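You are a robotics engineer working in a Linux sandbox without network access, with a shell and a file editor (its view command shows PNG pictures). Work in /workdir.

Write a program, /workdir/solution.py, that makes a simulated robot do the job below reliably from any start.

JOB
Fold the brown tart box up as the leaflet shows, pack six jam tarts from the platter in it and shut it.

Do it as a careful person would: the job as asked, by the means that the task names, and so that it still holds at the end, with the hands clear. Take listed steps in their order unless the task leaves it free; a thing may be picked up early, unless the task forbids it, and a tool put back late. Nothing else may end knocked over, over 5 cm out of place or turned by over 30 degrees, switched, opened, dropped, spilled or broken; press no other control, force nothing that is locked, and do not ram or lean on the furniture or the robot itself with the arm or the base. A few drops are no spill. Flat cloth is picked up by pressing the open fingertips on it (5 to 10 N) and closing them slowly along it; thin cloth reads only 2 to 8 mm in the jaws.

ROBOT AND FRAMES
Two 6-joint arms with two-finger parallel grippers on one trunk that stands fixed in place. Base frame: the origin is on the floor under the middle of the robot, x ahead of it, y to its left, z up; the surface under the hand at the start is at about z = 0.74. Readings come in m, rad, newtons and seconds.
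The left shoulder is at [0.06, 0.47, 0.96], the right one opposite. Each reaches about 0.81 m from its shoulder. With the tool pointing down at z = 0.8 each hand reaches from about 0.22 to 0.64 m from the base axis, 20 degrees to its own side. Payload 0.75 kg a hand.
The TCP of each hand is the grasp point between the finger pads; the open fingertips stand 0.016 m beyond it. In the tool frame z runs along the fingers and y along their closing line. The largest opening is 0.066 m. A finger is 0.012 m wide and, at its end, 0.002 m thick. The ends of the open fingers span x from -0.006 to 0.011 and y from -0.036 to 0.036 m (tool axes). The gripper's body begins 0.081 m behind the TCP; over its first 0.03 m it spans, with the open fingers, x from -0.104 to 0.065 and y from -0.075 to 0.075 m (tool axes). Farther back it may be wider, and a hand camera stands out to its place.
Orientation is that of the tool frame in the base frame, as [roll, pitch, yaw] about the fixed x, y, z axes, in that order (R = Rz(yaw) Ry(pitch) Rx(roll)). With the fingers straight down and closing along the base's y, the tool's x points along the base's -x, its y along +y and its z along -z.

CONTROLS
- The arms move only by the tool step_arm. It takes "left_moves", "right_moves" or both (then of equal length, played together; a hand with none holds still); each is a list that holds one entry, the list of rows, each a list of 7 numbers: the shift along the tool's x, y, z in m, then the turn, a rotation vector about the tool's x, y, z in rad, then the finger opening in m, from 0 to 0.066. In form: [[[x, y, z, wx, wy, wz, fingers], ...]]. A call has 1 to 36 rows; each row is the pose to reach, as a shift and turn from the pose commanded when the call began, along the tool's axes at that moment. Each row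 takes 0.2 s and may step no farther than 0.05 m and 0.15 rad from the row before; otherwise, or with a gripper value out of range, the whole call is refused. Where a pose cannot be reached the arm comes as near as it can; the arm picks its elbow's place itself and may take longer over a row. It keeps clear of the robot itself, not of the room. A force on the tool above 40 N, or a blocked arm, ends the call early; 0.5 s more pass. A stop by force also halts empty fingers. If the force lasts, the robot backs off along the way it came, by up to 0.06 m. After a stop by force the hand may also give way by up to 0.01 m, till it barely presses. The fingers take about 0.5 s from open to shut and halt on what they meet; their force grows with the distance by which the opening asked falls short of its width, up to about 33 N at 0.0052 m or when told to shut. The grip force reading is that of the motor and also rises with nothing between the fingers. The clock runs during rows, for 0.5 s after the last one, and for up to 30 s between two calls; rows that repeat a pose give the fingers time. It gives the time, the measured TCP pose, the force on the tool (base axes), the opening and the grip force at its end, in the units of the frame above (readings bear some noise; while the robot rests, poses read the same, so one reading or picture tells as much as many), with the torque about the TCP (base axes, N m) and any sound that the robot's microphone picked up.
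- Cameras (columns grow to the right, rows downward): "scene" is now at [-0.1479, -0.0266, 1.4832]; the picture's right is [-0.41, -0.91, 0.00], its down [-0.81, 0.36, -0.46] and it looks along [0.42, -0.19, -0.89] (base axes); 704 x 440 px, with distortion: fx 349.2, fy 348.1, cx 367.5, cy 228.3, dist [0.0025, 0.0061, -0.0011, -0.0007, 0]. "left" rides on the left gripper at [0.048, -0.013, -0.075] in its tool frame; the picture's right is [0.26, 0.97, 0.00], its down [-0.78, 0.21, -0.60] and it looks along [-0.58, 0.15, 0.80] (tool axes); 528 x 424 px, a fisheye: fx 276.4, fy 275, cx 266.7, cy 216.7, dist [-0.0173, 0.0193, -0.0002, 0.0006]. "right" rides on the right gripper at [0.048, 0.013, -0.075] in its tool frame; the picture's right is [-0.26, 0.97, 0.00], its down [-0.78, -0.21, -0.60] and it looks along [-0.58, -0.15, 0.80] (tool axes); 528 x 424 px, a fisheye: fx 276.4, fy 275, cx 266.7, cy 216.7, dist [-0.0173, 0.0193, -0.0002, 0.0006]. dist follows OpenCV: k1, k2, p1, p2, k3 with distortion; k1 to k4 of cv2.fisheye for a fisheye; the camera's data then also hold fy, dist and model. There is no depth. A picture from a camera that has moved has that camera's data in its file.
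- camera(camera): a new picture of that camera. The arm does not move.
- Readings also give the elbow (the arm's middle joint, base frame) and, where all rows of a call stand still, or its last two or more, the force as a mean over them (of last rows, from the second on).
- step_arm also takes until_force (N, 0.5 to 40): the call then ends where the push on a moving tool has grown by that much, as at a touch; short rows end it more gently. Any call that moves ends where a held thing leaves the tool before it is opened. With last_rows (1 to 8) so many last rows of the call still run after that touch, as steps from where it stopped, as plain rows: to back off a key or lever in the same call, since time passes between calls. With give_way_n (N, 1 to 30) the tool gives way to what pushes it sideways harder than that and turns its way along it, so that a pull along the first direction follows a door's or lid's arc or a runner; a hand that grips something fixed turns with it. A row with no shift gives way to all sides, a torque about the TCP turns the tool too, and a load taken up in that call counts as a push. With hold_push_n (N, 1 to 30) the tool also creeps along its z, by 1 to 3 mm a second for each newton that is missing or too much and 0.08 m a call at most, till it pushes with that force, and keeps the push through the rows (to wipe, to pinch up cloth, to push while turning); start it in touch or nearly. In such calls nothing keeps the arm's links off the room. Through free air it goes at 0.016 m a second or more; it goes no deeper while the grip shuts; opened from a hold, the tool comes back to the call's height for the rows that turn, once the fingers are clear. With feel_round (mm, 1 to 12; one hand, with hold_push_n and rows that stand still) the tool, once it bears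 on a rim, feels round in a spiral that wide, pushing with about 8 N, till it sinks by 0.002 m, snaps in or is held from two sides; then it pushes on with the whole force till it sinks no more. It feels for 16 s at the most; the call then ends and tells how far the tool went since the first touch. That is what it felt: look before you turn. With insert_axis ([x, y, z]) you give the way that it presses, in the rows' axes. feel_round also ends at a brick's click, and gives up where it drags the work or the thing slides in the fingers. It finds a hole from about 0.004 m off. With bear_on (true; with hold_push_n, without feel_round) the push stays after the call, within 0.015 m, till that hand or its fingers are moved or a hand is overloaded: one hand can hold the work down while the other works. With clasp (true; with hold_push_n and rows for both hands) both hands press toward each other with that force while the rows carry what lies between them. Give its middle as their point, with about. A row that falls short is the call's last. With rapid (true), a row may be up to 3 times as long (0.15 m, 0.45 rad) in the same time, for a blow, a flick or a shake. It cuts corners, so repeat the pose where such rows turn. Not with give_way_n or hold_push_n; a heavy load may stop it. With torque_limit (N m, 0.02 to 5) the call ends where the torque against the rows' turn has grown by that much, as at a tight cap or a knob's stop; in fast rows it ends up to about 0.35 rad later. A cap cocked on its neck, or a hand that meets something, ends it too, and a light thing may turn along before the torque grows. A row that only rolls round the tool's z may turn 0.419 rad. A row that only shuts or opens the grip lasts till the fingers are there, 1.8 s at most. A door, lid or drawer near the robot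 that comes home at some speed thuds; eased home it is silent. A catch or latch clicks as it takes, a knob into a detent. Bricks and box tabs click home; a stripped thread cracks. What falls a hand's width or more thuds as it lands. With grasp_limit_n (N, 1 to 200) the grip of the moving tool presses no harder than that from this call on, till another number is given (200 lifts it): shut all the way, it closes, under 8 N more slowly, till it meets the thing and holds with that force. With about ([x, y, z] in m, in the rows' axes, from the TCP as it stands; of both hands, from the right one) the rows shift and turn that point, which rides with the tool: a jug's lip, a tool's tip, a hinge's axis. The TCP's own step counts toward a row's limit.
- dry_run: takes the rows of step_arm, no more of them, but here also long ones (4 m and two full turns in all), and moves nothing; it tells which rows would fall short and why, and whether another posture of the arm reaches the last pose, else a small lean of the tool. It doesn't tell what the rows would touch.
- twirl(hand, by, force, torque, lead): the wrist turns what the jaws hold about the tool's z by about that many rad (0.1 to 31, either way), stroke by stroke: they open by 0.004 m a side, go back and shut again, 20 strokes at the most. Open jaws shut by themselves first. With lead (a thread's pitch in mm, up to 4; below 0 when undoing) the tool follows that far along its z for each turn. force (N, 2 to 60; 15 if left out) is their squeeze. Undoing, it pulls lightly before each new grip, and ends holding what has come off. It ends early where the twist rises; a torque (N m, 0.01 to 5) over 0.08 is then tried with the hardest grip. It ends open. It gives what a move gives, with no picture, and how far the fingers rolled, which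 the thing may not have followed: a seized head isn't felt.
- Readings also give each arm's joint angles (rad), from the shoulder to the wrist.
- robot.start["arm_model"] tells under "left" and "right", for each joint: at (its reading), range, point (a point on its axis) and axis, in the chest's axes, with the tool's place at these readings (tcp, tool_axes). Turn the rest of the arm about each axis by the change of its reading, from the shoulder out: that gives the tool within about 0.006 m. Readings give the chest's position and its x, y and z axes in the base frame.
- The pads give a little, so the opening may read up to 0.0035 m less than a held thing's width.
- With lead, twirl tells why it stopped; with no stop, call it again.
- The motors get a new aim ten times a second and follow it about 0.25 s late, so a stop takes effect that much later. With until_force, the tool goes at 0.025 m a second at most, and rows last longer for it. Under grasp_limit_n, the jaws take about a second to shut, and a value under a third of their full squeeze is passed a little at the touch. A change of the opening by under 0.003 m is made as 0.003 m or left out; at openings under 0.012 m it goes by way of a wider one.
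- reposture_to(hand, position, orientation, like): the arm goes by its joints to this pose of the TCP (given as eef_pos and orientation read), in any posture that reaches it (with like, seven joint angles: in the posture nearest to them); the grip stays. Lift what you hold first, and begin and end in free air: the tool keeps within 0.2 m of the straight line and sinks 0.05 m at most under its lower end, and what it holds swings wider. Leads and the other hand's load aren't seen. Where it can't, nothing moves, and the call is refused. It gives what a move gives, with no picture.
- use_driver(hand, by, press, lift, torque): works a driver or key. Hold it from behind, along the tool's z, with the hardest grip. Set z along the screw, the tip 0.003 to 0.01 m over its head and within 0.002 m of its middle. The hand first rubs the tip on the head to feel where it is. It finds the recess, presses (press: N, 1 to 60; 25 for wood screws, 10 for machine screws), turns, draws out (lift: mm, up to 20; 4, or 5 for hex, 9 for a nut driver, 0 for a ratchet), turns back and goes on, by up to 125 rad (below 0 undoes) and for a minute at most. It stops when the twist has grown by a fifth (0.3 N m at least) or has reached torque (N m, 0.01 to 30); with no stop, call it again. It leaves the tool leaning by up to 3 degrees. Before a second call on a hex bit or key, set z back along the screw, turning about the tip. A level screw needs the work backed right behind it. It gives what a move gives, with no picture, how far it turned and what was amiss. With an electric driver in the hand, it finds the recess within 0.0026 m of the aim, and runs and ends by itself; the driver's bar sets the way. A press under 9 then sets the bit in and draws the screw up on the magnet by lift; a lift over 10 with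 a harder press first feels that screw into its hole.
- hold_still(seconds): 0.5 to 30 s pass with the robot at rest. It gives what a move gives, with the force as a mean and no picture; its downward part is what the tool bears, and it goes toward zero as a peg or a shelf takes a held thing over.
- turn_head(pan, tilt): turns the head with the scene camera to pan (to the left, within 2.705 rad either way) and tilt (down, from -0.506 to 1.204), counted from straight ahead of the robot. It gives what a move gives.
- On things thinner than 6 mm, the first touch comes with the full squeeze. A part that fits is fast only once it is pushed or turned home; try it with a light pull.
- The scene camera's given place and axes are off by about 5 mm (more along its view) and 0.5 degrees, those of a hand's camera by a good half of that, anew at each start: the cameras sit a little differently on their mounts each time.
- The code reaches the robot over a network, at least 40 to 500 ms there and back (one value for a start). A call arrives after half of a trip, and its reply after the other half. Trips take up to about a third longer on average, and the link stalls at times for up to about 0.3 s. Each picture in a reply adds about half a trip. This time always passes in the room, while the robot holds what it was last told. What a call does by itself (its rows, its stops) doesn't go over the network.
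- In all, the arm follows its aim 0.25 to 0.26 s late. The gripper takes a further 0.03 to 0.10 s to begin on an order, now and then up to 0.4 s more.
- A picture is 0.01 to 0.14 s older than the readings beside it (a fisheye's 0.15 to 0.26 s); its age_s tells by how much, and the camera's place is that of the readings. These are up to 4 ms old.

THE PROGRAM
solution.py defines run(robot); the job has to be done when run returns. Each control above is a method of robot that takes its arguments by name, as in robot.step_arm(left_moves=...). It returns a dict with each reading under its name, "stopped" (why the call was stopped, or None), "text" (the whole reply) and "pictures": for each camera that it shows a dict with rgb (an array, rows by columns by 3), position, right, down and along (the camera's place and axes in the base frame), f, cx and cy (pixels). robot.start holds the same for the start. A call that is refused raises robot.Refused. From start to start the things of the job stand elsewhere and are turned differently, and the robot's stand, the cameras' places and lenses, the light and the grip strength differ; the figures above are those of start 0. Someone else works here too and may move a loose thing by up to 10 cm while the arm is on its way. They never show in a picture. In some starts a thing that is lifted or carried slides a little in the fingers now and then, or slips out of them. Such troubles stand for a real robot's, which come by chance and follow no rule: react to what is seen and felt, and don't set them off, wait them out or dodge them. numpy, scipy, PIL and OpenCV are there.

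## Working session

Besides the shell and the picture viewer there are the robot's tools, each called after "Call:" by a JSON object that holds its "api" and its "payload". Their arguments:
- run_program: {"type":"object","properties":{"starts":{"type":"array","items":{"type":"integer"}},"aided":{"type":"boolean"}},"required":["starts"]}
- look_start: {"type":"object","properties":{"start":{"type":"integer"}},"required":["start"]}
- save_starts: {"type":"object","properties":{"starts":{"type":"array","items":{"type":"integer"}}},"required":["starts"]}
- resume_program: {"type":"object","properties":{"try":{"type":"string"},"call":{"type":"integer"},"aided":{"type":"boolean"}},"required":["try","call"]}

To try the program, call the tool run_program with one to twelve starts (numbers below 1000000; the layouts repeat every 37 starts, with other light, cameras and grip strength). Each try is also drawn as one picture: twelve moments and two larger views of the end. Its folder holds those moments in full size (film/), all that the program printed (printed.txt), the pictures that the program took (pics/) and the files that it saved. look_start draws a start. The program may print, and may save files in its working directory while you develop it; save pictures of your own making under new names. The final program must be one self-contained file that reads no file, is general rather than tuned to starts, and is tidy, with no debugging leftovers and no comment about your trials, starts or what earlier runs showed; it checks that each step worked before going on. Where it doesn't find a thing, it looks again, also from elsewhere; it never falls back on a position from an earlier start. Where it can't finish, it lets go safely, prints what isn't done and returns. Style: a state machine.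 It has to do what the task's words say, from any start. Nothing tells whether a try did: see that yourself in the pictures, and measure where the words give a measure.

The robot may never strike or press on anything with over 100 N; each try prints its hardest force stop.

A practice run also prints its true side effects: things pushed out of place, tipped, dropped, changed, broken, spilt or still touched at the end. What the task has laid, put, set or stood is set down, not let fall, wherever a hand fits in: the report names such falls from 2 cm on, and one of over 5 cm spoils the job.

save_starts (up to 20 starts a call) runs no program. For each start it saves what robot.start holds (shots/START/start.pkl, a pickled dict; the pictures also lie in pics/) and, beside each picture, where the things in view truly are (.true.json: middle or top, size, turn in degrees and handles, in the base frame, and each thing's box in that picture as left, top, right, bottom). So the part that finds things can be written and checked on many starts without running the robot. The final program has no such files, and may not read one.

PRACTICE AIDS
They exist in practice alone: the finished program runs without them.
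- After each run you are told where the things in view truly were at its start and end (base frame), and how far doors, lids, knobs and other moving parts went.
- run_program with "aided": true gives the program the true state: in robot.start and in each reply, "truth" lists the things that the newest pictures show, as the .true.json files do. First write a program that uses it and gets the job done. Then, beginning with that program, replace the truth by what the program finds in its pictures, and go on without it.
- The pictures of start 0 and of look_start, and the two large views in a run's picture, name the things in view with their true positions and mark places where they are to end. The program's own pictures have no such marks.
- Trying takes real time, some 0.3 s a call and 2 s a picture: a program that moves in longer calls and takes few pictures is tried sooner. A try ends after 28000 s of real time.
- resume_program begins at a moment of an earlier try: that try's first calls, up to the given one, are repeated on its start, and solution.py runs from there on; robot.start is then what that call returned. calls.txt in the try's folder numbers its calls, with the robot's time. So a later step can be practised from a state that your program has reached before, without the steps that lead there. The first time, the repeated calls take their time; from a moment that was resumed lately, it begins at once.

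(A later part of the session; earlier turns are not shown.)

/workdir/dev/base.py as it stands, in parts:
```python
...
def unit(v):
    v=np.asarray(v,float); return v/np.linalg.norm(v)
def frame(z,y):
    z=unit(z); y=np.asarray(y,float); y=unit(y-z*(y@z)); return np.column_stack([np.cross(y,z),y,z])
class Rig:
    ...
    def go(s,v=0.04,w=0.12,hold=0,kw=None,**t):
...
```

Call:
{"api": "run_program", "payload": {"starts": [6], "aided": true}}

```text
start 6: the program ran to its end; ended at 8 s after 7 calls; force stops 0; side effects: none; picture: runs/004_start6/film.png
truly, at the start (base frame, m): brown tart box middle [0.374, -0.242, 0.741], turned -170.0 degrees; jam tart middle [0.372, 0.052, 0.761], turned -72.0 degrees; brown tart box inside top [0.375, -0.243, 0.743], turned -170.0 degrees; jam tart middle [0.289, 0.142, 0.761], turned -46.0 degrees; jam tart middle [0.466, 0.135, 0.761], turned -12.0 degrees; jam tart middle [0.373, 0.14, 0.761], turned -88.0 degrees; jam tart middle [0.458, 0.048, 0.761], turned -48.0 degrees; jam tart middle [0.281, 0.06, 0.761], turned -58.0 degrees; platter middle [0.373, 0.097, 0.745], turned -93.0 degrees; brown tart box right front ear middle [0.237, -0.137, 0.741], turned to 0.0 degrees (shut 90.0, open 0.0); brown tart box wall top middle [0.35, -0.095, 0.741], turned to 0.0 degrees (shut 90.0, open 0.0); brown tart box inner wall middle [0.346, -0.071, 0.741], turned to 0.0 degrees (shut 90.0, open 0.0); brown tart box front wall middle [0.354, -0.12, 0.741], turned to -0.0 degrees (shut 90.0, open 0.0); brown tart box right side middle [0.258, -0.261, 0.741], turned to 0.0 degrees (shut 90.0, open 0.0); brown tart box left front ear middle [0.47, -0.098, 0.741], turned to 0.0 degrees (shut 90.0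, open 0.0); brown tart box left side middle [0.491, -0.222, 0.741], turned to 0.0 degrees (shut 90.0, open 0.0)
truly, at the end (base frame, m): brown tart box middle [0.374, -0.242, 0.741], turned -170.0 degrees; jam tart middle [0.372, 0.052, 0.761], turned -72.0 degrees; brown tart box inside top [0.375, -0.243, 0.743], turned -170.0 degrees; jam tart middle [0.289, 0.142, 0.761], turned -46.0 degrees; jam tart middle [0.466, 0.135, 0.761], turned -12.0 degrees; jam tart middle [0.373, 0.14, 0.761], turned -88.0 degrees; jam tart middle [0.458, 0.048, 0.761], turned -48.0 degrees; jam tart middle [0.281, 0.06, 0.761], turned -58.0 degrees; brown tart box lid middle [0.414, -0.48, 0.741], turned to 0.0 degrees (shut 90.0, open 0.0); brown tart box back wall middle [0.395, -0.363, 0.741], turned to -0.0 degrees (shut 90.0, open 0.0); brown tart box left lid wing middle [0.522, -0.464, 0.741], turned to 0.0 degrees (shut 90.0, open 0.0); brown tart box right lid wing middle [0.308, -0.5, 0.741], turned to 0.0 degrees (shut 90.0, open 0.0); brown tart box left back ear middle [0.511, -0.343, 0.741], turned to 0.0 degrees (shut 90.0, open 0.0); brown tart box lid flap middle [0.433, -0.592, 0.741], turned to 0.0 degrees (shut 90.0, open 0.0); brown tart box right back ear middle [0.278, -0.382, 0.741], turned to 0.0 degrees (shut 90.0, open 0.0); brown tart box left side middle [0.491, -0.222, 0.741], turned to 0.0 degrees (shut 90.0, open 0.0)
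truly, parts that move: brown tart box right front ear turns from 90 (shut) to 0 (open) degrees: 0 at the start, 0 to 0 on the way, 0 at the end; brown tart box wall top turns from 90 (shut) to 0 (open) degrees: 0 at the start, 0 to 0 on the way, 0 at the end; brown tart box inner wall turns from 90 (shut) to 0 (open) degrees: 0 at the start, 0 to 0 on the way, 0 at the end; brown tart box front wall turns from 90 (shut) to 0 (open) degrees: -0 at the start, -0 to -0 on the way, -0 at the end; brown tart box right side turns from 90 (shut) to 0 (open) degrees: 0 at the start, 0 to 0 on the way, 0 at the end; brown tart box left front ear turns from 90 (shut) to 0 (open) degrees: 0 at the start, 0 to 0 on the way, 0 at the end; brown tart box left side turns from 90 (shut) to 0 (open) degrees: 0 at the start, 0 to 0 on the way, 0 at the end; brown tart box back wall turns from 90 (shut) to 0 (open) degrees: -0 at the start, -0 to -0 on the way, -0 at the end
name': 'brown tart box inside', 'top': [0.375, -0.243, 0.743], 'size': [0.166, 0.166], 'yaw': -170.0}, {'name': 'jam tart', 'centre': [0.289, 0.142, 0.761], 'size': [0.05, 0.05, 0.021], 'yaw': -46.0, 'tilt': 0, 'foot_top_z': [0.75, 0.771]}, {'name': 'jam tart', 'centre': [0.466, 0.135, 0.761], 'size': [0.05, 0.05, 0.021], 'yaw': -12.0, 'tilt': 0, 'foot_top_z': [0.75, 0.771]}, {'name': 'jam tart', 'centre': [0.373, 0.14, 0.761], 'size': [0.05, 0.05, 0.021], 'yaw': -88.0, 'tilt': 0, 'foot_top_z': [0.75, 0.771]}, {'name': 'jam tart', 'centre': [0.458, 0.048, 0.761], 'size': [0.05, 0.05, 0.021], 'yaw': -48.0, 'tilt': 0, 'foot_top_z': [0.75, 0.771]}, {'name': 'jam tart', 'centre': [0.281, 0.06, 0.761], 'size': [0.05, 0.05, 0.021], 'yaw': -58.0, 'tilt': 0, 'foot_top_z': [0.75, 0.771]}, {'name': 'brown tart box lid', 'centre':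 [0.414, -0.48, 0.741], 'moves': 'turns', 'axis': [-0.99, -0.17, 0.0], 'pivot': [0.398, -0.384, 0.741], 'now': 0.0, 'shut_open': [90.0, 0.0]}, {'name': 'brown tart box back wall', 'centre': [0.395, -0.363, 0.741], 'moves': 'turns', 'axis': [-0.99, -0.17, 0.0], 'pivot': [0.391, -0.342, 0.741], 'now': -0.0, 'shut_open': [90.0, 0.0]}, {'name': 'brown tart box left lid wing', 'centre': [0.522, -0.464, 0.741], 'handles': [[0.534, -0.472, 0.741]], 'moves': 'turns', 'axis': [0.17, -0.99, 0.0], 'pivot': [0.505, -0.464, 0.741], 'now': 0.0, 'shut_open': [90.0, 0.0]}, {'name': 'brown tart box right lid wing', 'centre': [0.308, -0.5, 0.741], 'handles': [[0.299, -0.511, 0.741]], 'moves': 'turns', 'axis': [-0.17, 0.99, 0.0], 'pivot': [0.324, -0.495, 0.741], 'now': 0.0, 'shut_open': [90.0, 0.0]}, {'name': 'brown tart box left back ear', 'centre': [0.511, -0.343, 0.741], 'handles': [[0.505, -0.362, 0.741]], 'moves': 'turns', 'axis': [-0.99, -0.17, 0.0], 'pivot': [0.508, -0.319, 0.741], 'now': 0.0, 'shut_open': [90.0, 0.0]}, {'name': 'brown tart box lid flap', 'centre': [0.433, -0.592, 0.741], 'handles': [[0.435, -0.601, 0.741]], 'moves': 'turns', 'axis': [-0.99, -0.17, 0.0], 'pivot': [0.43, -0.575, 0.741], 'now': 0.0, 'shut_open': [90.0, 0.0]}, {'name': 'brown tart box right back ear', 'centre': [0.278, -0.382, 0.741], 'handles': [[0.285, -0.399, 0.741]], 'moves': 'turns', 'axis': [-0.99, -0.17, 0.0], 'pivot': [0.274, -0.358, 0.741], 'now': 0.0, 'shut_open': [90.0, 0.0]}, {'name': 'brown tart box left side', 'centre': [0.491, -0.222, 0.741], 'moves': 'turns', 'axis': [0.17, -0.99, 0.0], 'pivot': [0.47, -0.226, 0.741], 'now': 0.0, 'shut_open': [90.0, 0.0]}]
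```

```bash
cd /workdir/runs/004_start6; ls -R . | head -60; cut -c1-400 printed.txt; cat calls.txt | cut -c1-300
```

```text
.:
calls.txt
film
film.png
pics
printed.txt
solution.py

./film:
00_0s.png
01_0s.png
02_3s.png
03_3s.png
04_3s.png
05_3s.png
06_8s.png
07_8s.png
08_8s.png
09_8s.png
10_8s.png
11_8s.png

./pics:
000_left.json
000_left.png
000_right.json
000_right.png
000_scene.json
000_scene.png
002_right.json
002_right.png
003_scene.json
003_scene.png
005_right.json
005_right.png
007_scene.json
007_scene.png
[{'name': 'brown tart box', 'centre': [0.374, -0.242, 0.741], 'size': [0.193, 0.203, 0.003], 'yaw': -170.0, 'tilt': 0, 'foot_top_z': [0.74, 0.743]}, {'name': 'jam tart', 'centre': [0.372, 0.052, 0.761], 'size': [0.05, 0.05, 0.021], 'yaw': -72.0, 'tilt': 0, 'foot_top_z': [0.75, 0.771]}, {'name': 'brown tart box inside', 'top': [0.375, -0.243, 0.743], 'size': [0.166, 0.166], 'yaw': -170.0}, {'name':
clock: 2.6
left_eef_pos: [0.3005, 0.4488, 1.0488]
left_orientation: [-3.128, 0.007, 3.14]
left_ft_force: [2.1, -1.0, 1.3]
left_torque: [0.02, -0.03, 0.04]
left_grip_width: 0.0659
left_gripper_force: 0.0
left_joint angles: [0.077, -0.393, 0.0, 2.002, 0.014, 1.525, 0.073]
left_elbow: [-0.0001, 0.4752, 1.26]
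right_eef_pos: [0.3195, -0.2484, 0.9995]
right_orientation: [3.119, 1.145, 3.117]
right_ft_force: [1.2, 2.5, -0.5]
right_torque: [-0.02, 0.07, 0.03]
right_grip_width: 0.0659
right_gripper_force: 0.0
right_joint angles: [1.234, -0.204, 0.0, 2.435, -1.407, 1.054, 2.124]
right_elbow: [0.0588, -0.472, 1.2661]
left joints allow a turn about the tool's z of: [3.142, -2.967]
right joints allow a turn about the tool's z of: [0.873, -5.061]
chest position: [-0.0, 0.0002, 0.96]
chest axes: [[1.0, 0.0, 0.0], [0.0, 1.0, 0.0], [0.0, 0.0, 1.0]]
head pan, tilt: [-0.194, 1.016]
dict_keys(['stopped', 'text', 'clock', 'left_eef_pos', 'left_orientation', 'left_ft_force', 'left_torque', 'left_grip_width', 'left_gripper_force', 'left_joint angles', 'left_elbow', 'right_eef_pos', 'right_orientation', 'right_ft_force', 'right_torque', 'right_grip_width', 'right_gripper_force', 'right_joint angles', 'right_elbow', "left joints allow a turn about the tool's z of", "right joints a
dict_keys([])
taken
dict_keys(['stopped', 'text', 'taken', 'truth', 'pictures'])
[{'name': 'brown tart box', 'centre': [0.374, -0.242, 0.741], 'size': [0.193, 0.203, 0.003], 'yaw': -170.0, 'tilt': 0, 'foot_top_z': [0.74, 0.743]}, {'name': 'jam tart', 'centre': [0.372, 0.052, 0.761], 'size': [0.05, 0.05, 0.021], 'yaw': -72.0, 'tilt': 0, 'foot_top_z': [0.75, 0.771]}, {'name': 'brown tart box inside', 'top': [0.375, -0.243, 0.743], 'size': [0.166, 0.166], 'yaw': -170.0}, {'name':
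clock: 5.2
left_eef_pos: [0.2997, 0.4487, 1.0483]
left_orientation: [-3.126, 0.005, 3.138]
left_ft_force: [1.9, -1.0, 1.6]
left_torque: [0.04, -0.01, 0.03]
left_grip_width: 0.0659
left_gripper_force: 0.0
left_joint angles: [0.075, -0.394, 0.0, 2.004, 0.016, 1.525, 0.07]
left_elbow: [-0.0001, 0.4752, 1.26]
right_eef_pos: [0.4487, -0.2487, 0.9212]
right_orientation: [0.045, 1.483, 0.045]
right_ft_force: [-1.0, -1.3, 1.9]
right_torque: [-0.04, 0.09, 0.03]
right_grip_width: 0.0659
right_gripper_force: 0.0
right_joint angles: [0.862, 0.524, 0.0, 2.313, -2.274, 1.459, 2.913]
right_elbow: [0.1911, -0.3169, 1.19]
right joints allow a turn about the tool's z of: [0.0, -5.934]
chest position: [-0.0, 0.0002, 0.96]
chest axes: [[1.0, 0.0, 0.0], [0.0, 1.0, 0.0], [0.0, 0.0, 1.0]]
head pan, tilt: [-0.194, 1.016]
clock: 7.9
left_eef_pos: [0.2994, 0.4487, 1.0481]
left_orientation: [-3.126, 0.005, 3.138]
left_ft_force: [2.5, -0.7, 1.1]
left_torque: [0.04, -0.04, 0.01]
left_grip_width: 0.0659
left_gripper_force: 0.1
left_joint angles: [0.075, -0.394, 0.0, 2.005, 0.016, 1.525, 0.07]
left_elbow: [-0.0001, 0.4752, 1.26]
right_eef_pos: [0.4057, -0.4335, 0.9865]
right_orientation: [3.118, 0.967, 3.126]
right_ft_force: [-1.0, 0.2, -1.1]
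right_torque: [0.02, -0.01, -0.04]
right_grip_width: 0.0659
right_gripper_force: 0.1
right_joint angles: [0.187, -0.429, 0.0, 2.553, -1.185, 0.155, 1.297]
right_elbow: [-0.009, -0.4829, 1.2581]
right hand out of reach, approached as far as the arm can: row 6 (row 6: the arm can't take that pose from this posture; short by 0.007 m and 0.017 rad)
right joints allow a turn about the tool's z of: [1.92, -4.363]
chest position: [-0.0, 0.0002, 0.96]
chest axes: [[1.0, 0.0, 0.0], [0.0, 1.0, 0.0], [0.0, 0.0, 1.0]]
head pan, tilt: [-0.194, 1.016]
[{'name': 'brown tart box', 'centre': [0.374, -0.242, 0.741], 'size': [0.193, 0.203, 0.003], 'yaw': -170.0, 'tilt': 0, 'foot_top_z': [0.74, 0.743]}, {'name': 'jam tart', 'centre': [0.372, 0.052, 0.761], 'size': [0.05, 0.05, 0.021], 'yaw': -72.0, 'tilt': 0, 'foot_top_z': [0.75, 0.771]}, {'name': 'brown tart box inside', 'top': [0.375, -0.243, 0.743], 'size': [0.166, 0.166], 'yaw': -170.0}, {'name':
1 2.6 s step_arm
2 2.9 s camera
3 3.2 s camera
4 5.2 s step_arm
5 5.4 s camera
6 7.9 s step_arm
7 8.1 s camera
```

View /workdir/runs/004_start6/film.png

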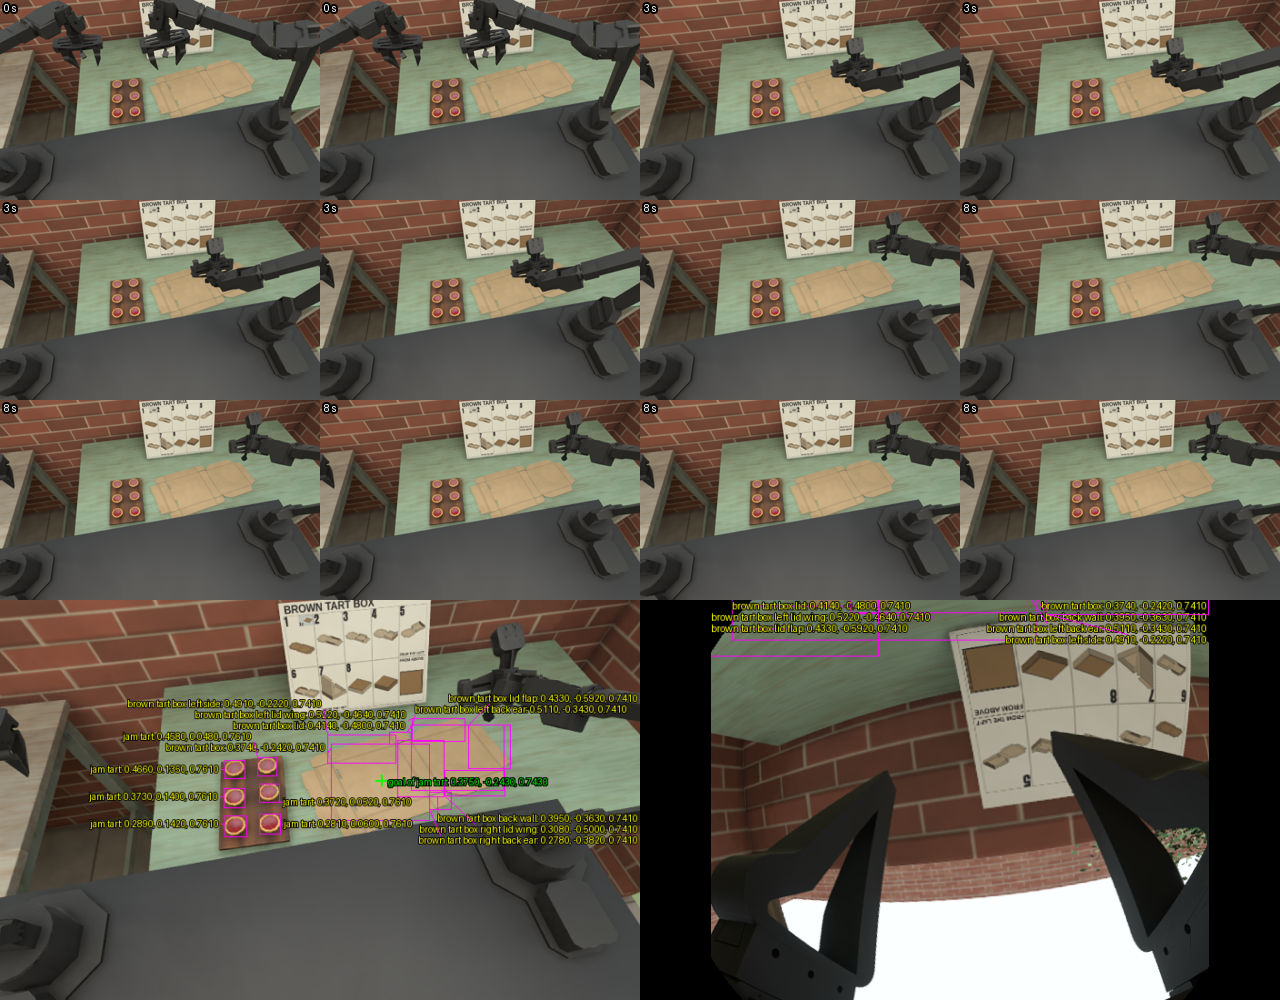

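```bash
cd /workdir; python3 -c "
from PIL import Image
a=Image.open('runs/004_start6/pics/002_right.png').rotate(180).resize((1056,848),Image.LANCZOS)
b=Image.open('runs/004_start6/pics/007_scene.png').crop((220,0,600,260)).resize((1140,780),Image.LANCZOS)
W=Image.new('RGB',(2200,848));W.paste(a,(0,0));W.paste(b,(1056,0));W.save('/tmp/m.png')"; cat runs/004_start6/pics/00[257]*.json
```

```text
{"position": [0.232, -0.237, 0.9853], "right": [0.1033, 0.9648, 0.2421], "down": [-0.2275, -0.214, 0.95], "along": [0.9683, -0.1532, 0.1973], "f": 276.4, "cx": 266.7, "cy": 216.7, "fy": 275.0, "dist": [-0.0173, 0.0193, -0.0002, 0.0006], "model": "fisheye", "age_s": 0.166}{"position": [0.3791, -0.2361, 0.8656], "right": [-0.0202, 0.9649, 0.2618], "down": [-0.6638, -0.2087, 0.7182], "along": [0.7476, -0.1593, 0.6447], "f": 276.4, "cx": 266.7, "cy": 216.7, "fy": 275.0, "dist": [-0.0173, 0.0193, -0.0002, 0.0006], "model": "fisheye", "age_s": 0.166}{"position": [-0.1378, -0.0136, 1.4887], "right": [-0.1933, -0.9811, 0.0], "down": [-0.8337, 0.1642, -0.5272], "along": [0.5172, -0.1019, -0.8497], "f": 376.4, "cx": 367.5, "cy": 228.3, "fy": 375.2, "dist": [0.0025, 0.0061, -0.0011, -0.0007, 0], "model": "radial", "age_s": 0.106}
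```

View /tmp/m.png

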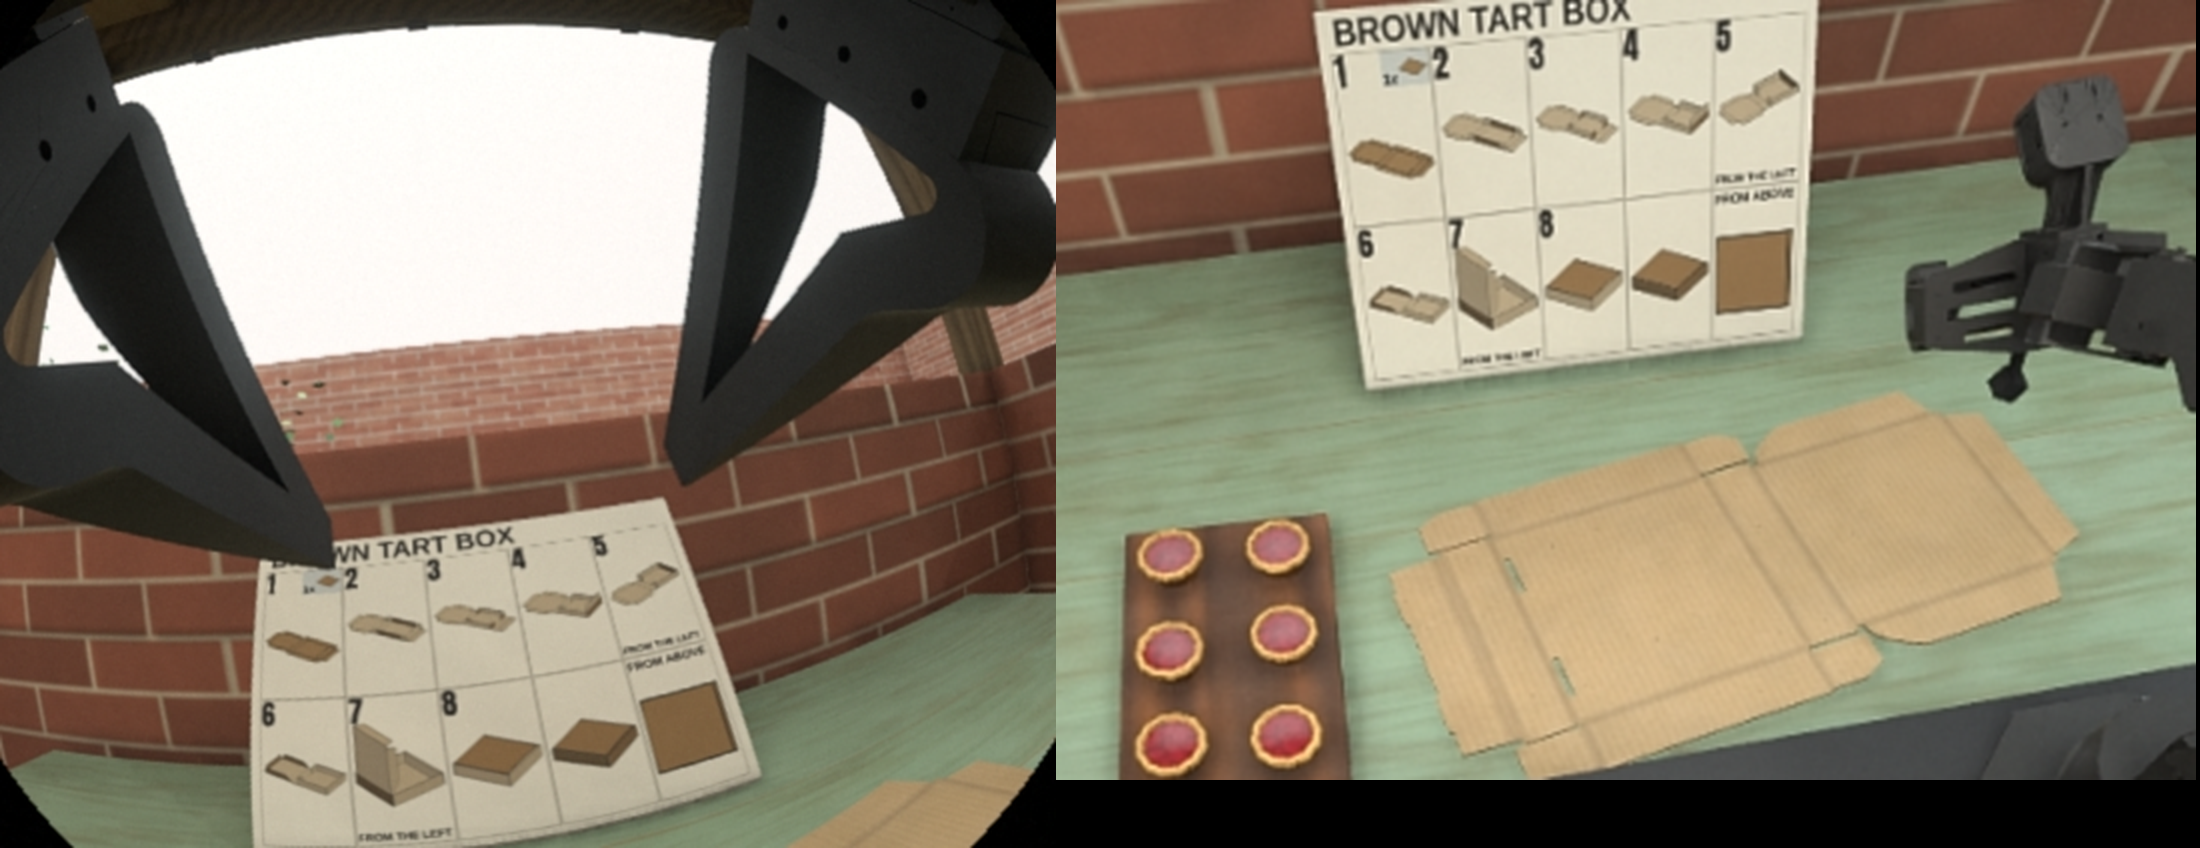

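```bash
cd /workdir; cat > dev/cam.py <<'EOF'
import numpy as np, cv2, json
from PIL import Image
np.set_printoptions(precision=4, suppress=True, linewidth=200)
def load(path):
    p=json.load(open(path+'.json')); p={k:(np.array(v) if isinstance(v,list) else v) for k,v in p.items()}
    p['rgb']=np.array(Image.open(path+'.png').convert('RGB')); return p
def KR(p):
    K=np.array([[p['f'],0,p['cx']],[0,p['fy'],p['cy']],[0,0,1.]]); return K,np.column_stack([p['right'],p['down'],p['along']])
def rays(p,uv):
    K,R=KR(p); uv=np.asarray(uv,float).reshape(-1,1,2)
    n=(cv2.fisheye.undistortPoints if p['model']=='fisheye' else cv2.undistortPoints)(uv,K,np.array(p['dist'],float)).reshape(-1,2)
    d=np.c_[n,np.ones(len(n))]@R.T
    return d/np.linalg.norm(d,axis=1)[:,None]
def onplane(p,uv,z):
    d=rays(p,uv); return p['position']+d*((z-p['position'][2])/d[:,2])[:,None]
def proj(p,X):
    K,R=KR(p); c=(np.asarray(X,float).reshape(-1,3)-p['position'])@R
    d=p['dist']
    if p['model']=='fisheye':
        r=np.hypot(c[:,0],c[:,1])+1e-12; th=np.arctan2(r,c[:,2]); t2=th*th
        s=th*(1+t2*(d[0]+t2*(d[1]+t2*(d[2]+t2*d[3]))))/r; x,y=c[:,0]*s,c[:,1]*s
    else:
        x0,y0=c[:,0]/c[:,2],c[:,1]/c[:,2]; r2=x0*x0+y0*y0; k=1+r2*(d[0]+r2*(d[1]+r2*d[4]))
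        x=x0*k+2*d[2]*x0*y0+d[3]*(r2+2*x0*x0); y=y0*k+d[2]*(r2+2*y0*y0)+2*d[3]*x0*y0
    return np.c_[K[0,0]*x+K[0,2],K[1,1]*y+K[1,2]]
EOF
python3 -c "
import sys;sys.path.insert(0,'dev')
from cam import *
p=load('runs/004_start6/pics/007_scene');q=load('runs/004_start6/pics/002_right')
print(onplane(p,[(323,129),(468.7,112.7)],0.74))
def tri(a,b):
    d1=rays(p,[a])[0];d2=rays(q,[b])[0]
    t=np.linalg.lstsq(np.c_[d1,-d2],q['position']-p['position'],rcond=None)[0]
    return p['position']+t[0]*d1,q['position']+t[1]*d2
print(tri((220+(1315-1056)/3,4),(527-260/2,423-562/2)))
print(tri((468.7,112.7),(527-760/2,423-777/2)))
"
```

```text
[[ 0.6636 -0.0447  0.74  ]
 [ 0.6482 -0.4667  0.74  ]]
(array([ 0.7785, -0.0496,  1.0188]), array([ 0.7714, -0.0297,  1.0034]))
(array([ 0.7298, -0.5138,  0.6622]), array([ 0.7376, -0.4695,  0.6436]))
```

```bash
cd /workdir; cat dev/base.py > solution.py; cat >> solution.py <<'EOF'
def run(robot):
    g=Rig(robot)
    D=frame([0,0,-1],[0,1,0])
    R=frame([0.8,0,-0.6],[0,1,0])
    r=g.go(left=([0.3,0.45,1.05],D,None),right=([0.45,-0.25,0.95],R,None))
    A=np.array([0.6636,-0.0447,0.74]);B=np.array([0.6482,-0.4667,0.74]);up=unit([0.11,0,0.27])
    for row,h in((0,0.205),(1,0.075)):
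        for c in ([0,1,2,3,4] if row==0 else [4,3,2,1,0]):
            X=A+(B-A)*(0.12+0.19*c)+up*h
            r=g.go(right=(X+np.array([-0.045,0,0.0 if row==0 else 0.0]),R,None),hold=2)
            print(r['stopped'],r['right_eef_pos'])
            robot.camera(camera='right')
EOF
```

```text
(no output)
```

Call:
{"api": "run_program", "payload": {"starts": [6]}}

```text
start 6: the program ran to its end; ended at 25 s after 21 calls; force stops 0; side effects: none; picture: runs/005_start6/film.png
truly, at the start (base frame, m): brown tart box middle [0.374, -0.242, 0.741], turned -170.0 degrees; jam tart middle [0.372, 0.052, 0.761], turned -72.0 degrees; brown tart box inside top [0.375, -0.243, 0.743], turned -170.0 degrees; jam tart middle [0.289, 0.142, 0.761], turned -46.0 degrees; jam tart middle [0.466, 0.135, 0.761], turned -12.0 degrees; jam tart middle [0.373, 0.14, 0.761], turned -88.0 degrees; jam tart middle [0.458, 0.048, 0.761], turned -48.0 degrees; jam tart middle [0.281, 0.06, 0.761], turned -58.0 degrees; platter middle [0.373, 0.097, 0.745], turned -93.0 degrees; brown tart box right front ear middle [0.237, -0.137, 0.741], turned to 0.0 degrees (shut 90.0, open 0.0); brown tart box wall top middle [0.35, -0.095, 0.741], turned to 0.0 degrees (shut 90.0, open 0.0); brown tart box inner wall middle [0.346, -0.071, 0.741], turned to 0.0 degrees (shut 90.0, open 0.0); brown tart box front wall middle [0.354, -0.12, 0.741], turned to -0.0 degrees (shut 90.0, open 0.0); brown tart box right side middle [0.258, -0.261, 0.741], turned to 0.0 degrees (shut 90.0, open 0.0); brown tart box left front ear middle [0.47, -0.098, 0.741], turned to 0.0 degrees (shut 90.0, open 0.0); brown tart box left side middle [0.491, -0.222, 0.741], turned to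 0.0 degrees (shut 90.0, open 0.0)
truly, at the end (base frame, m): brown tart box middle [0.374, -0.242, 0.741], turned -170.0 degrees; jam tart middle [0.372, 0.052, 0.761], turned -72.0 degrees; brown tart box inside top [0.375, -0.243, 0.743], turned -170.0 degrees; jam tart middle [0.289, 0.142, 0.761], turned -46.0 degrees; jam tart middle [0.466, 0.135, 0.761], turned -12.0 degrees; jam tart middle [0.373, 0.14, 0.761], turned -88.0 degrees; jam tart middle [0.458, 0.048, 0.761], turned -48.0 degrees; jam tart middle [0.281, 0.06, 0.761], turned -58.0 degrees; leaflet middle [0.739, -0.26, 0.873], turned -91.0 degrees; brown tart box left front ear middle [0.47, -0.098, 0.741], turned to 0.0 degrees (shut 90.0, open 0.0); brown tart box left side middle [0.491, -0.222, 0.741], turned to 0.0 degrees (shut 90.0, open 0.0); brown tart box left back ear middle [0.511, -0.343, 0.741], turned to 0.0 degrees (shut 90.0, open 0.0); brown tart box front wall middle [0.354, -0.12, 0.741], turned to -0.0 degrees (shut 90.0, open 0.0); brown tart box wall top middle [0.35, -0.095, 0.741], turned to 0.0 degrees (shut 90.0, open 0.0); brown tart box inner wall middle [0.346, -0.071, 0.741], turned to 0.0 degrees (shut 90.0, open 0.0); platter middle [0.373, 0.097, 0.745], turned -93.0 degrees
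truly, parts that move: brown tart box right front ear turns from 90 (shut) to 0 (open) degrees: 0 at the start, 0 to 0 on the way, 0 at the end; brown tart box wall top turns from 90 (shut) to 0 (open) degrees: 0 at the start, 0 to 0 on the way, 0 at the end; brown tart box inner wall turns from 90 (shut) to 0 (open) degrees: 0 at the start, 0 to 0 on the way, 0 at the end; brown tart box front wall turns from 90 (shut) to 0 (open) degrees: -0 at the start, -0 to -0 on the way, -0 at the end; brown tart box right side turns from 90 (shut) to 0 (open) degrees: 0 at the start, 0 to 0 on the way, 0 at the end; brown tart box left front ear turns from 90 (shut) to 0 (open) degrees: 0 at the start, 0 to 0 on the way, 0 at the end; brown tart box left side turns from 90 (shut) to 0 (open) degrees: 0 at the start, 0 to 0 on the way, 0 at the end; brown tart box left back ear turns from 90 (shut) to 0 (open) degrees: 0 at the start, 0 to 0 on the way, 0 at the end
None [0.6848, -0.0926, 0.9338]
None [0.6852, -0.1772, 0.9147]
None [0.6823, -0.2578, 0.914]
None [0.6778, -0.3386, 0.9132]
None [0.6754, -0.4182, 0.9148]
None [0.6289, -0.4194, 0.8107]
None [0.6268, -0.3367, 0.8079]
None [0.63, -0.256, 0.81]
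None [0.634, -0.1779, 0.8088]
None [0.6383, -0.0976, 0.8089]
```

```bash
cd /workdir; python3 -c "
from PIL import Image
import glob
f=sorted(glob.glob('runs/005_start6/pics/0*_right.png'))[1:]
W=Image.new('RGB',(528*4,424*3))
for i,x in enumerate(f): W.paste(Image.open(x).rotate(180),(528*(i%4),424*(i//4)))
W.save('/tmp/m.png');print(f)"
```

```text
['runs/005_start6/pics/003_right.png', 'runs/005_start6/pics/006_right.png', 'runs/005_start6/pics/008_right.png', 'runs/005_start6/pics/010_right.png', 'runs/005_start6/pics/013_right.png', 'runs/005_start6/pics/015_right.png', 'runs/005_start6/pics/017_right.png', 'runs/005_start6/pics/020_right.png', 'runs/005_start6/pics/022_right.png', 'runs/005_start6/pics/025_right.png']
```

View /tmp/m.png

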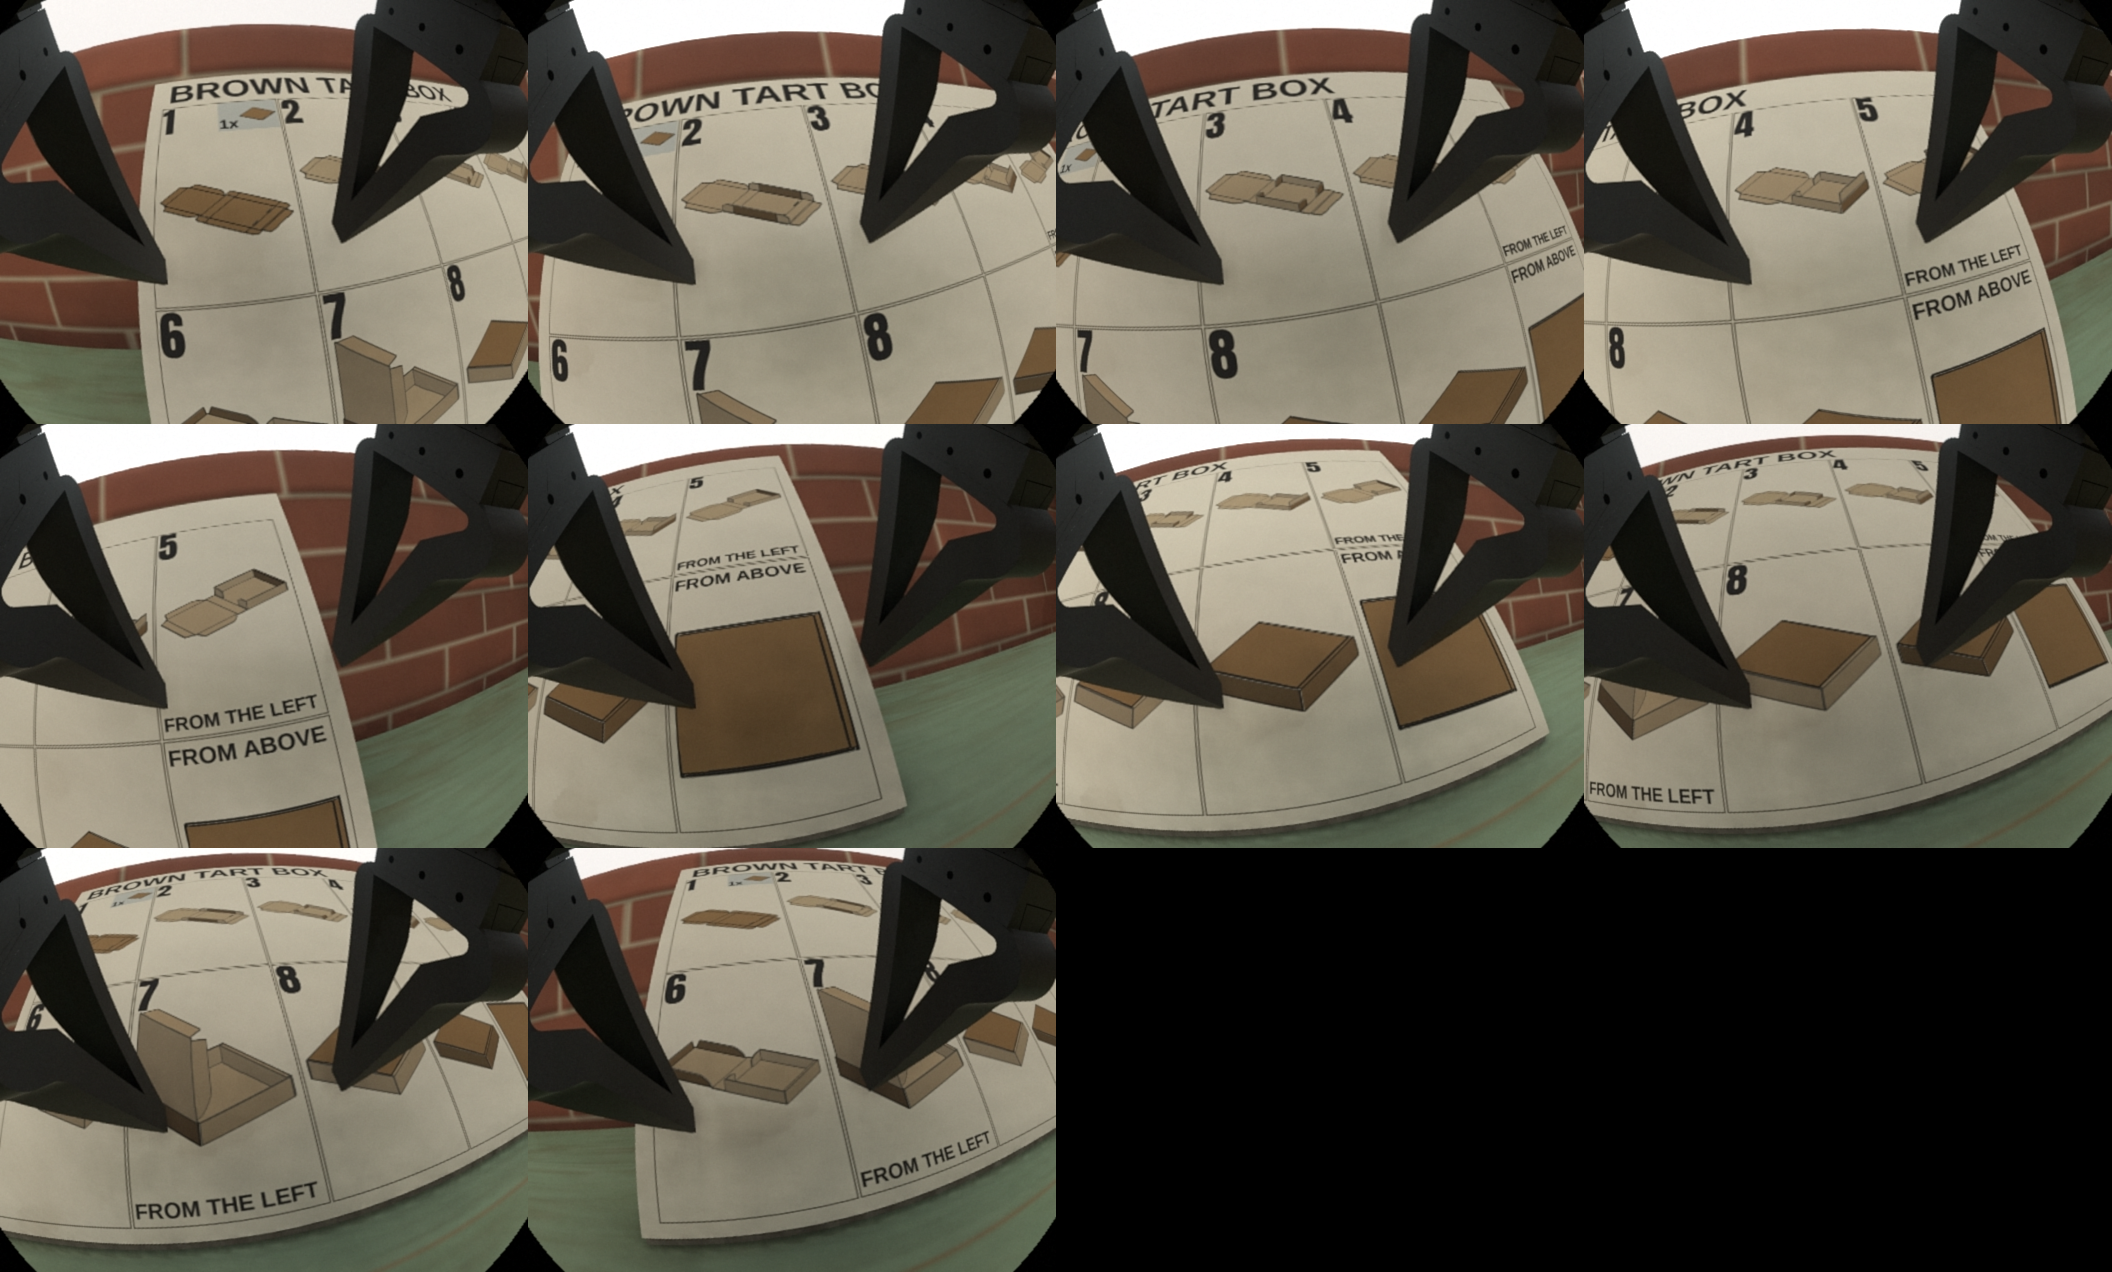

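```bash
cd /workdir; python3 -c "
from PIL import Image
import glob
f=sorted(glob.glob('runs/005_start6/pics/0*_right.png'))[1:]
c=[(0,228,210),(1,222,205),(2,218,195),(3,218,190),(4,225,180),(9,218,225),(8,215,228),(7,228,240),(6,230,240)]
W=Image.new('RGB',(640*3,560*3))
for i,(k,x,y) in enumerate(c): W.paste(Image.open(f[k]).rotate(180).crop((x-88,y-77,x+88,y+77)).resize((640,560),Image.LANCZOS),(640*(i%3),560*(i//3)))
W.save('/tmp/m.png')"
```

```text
(no output)
```

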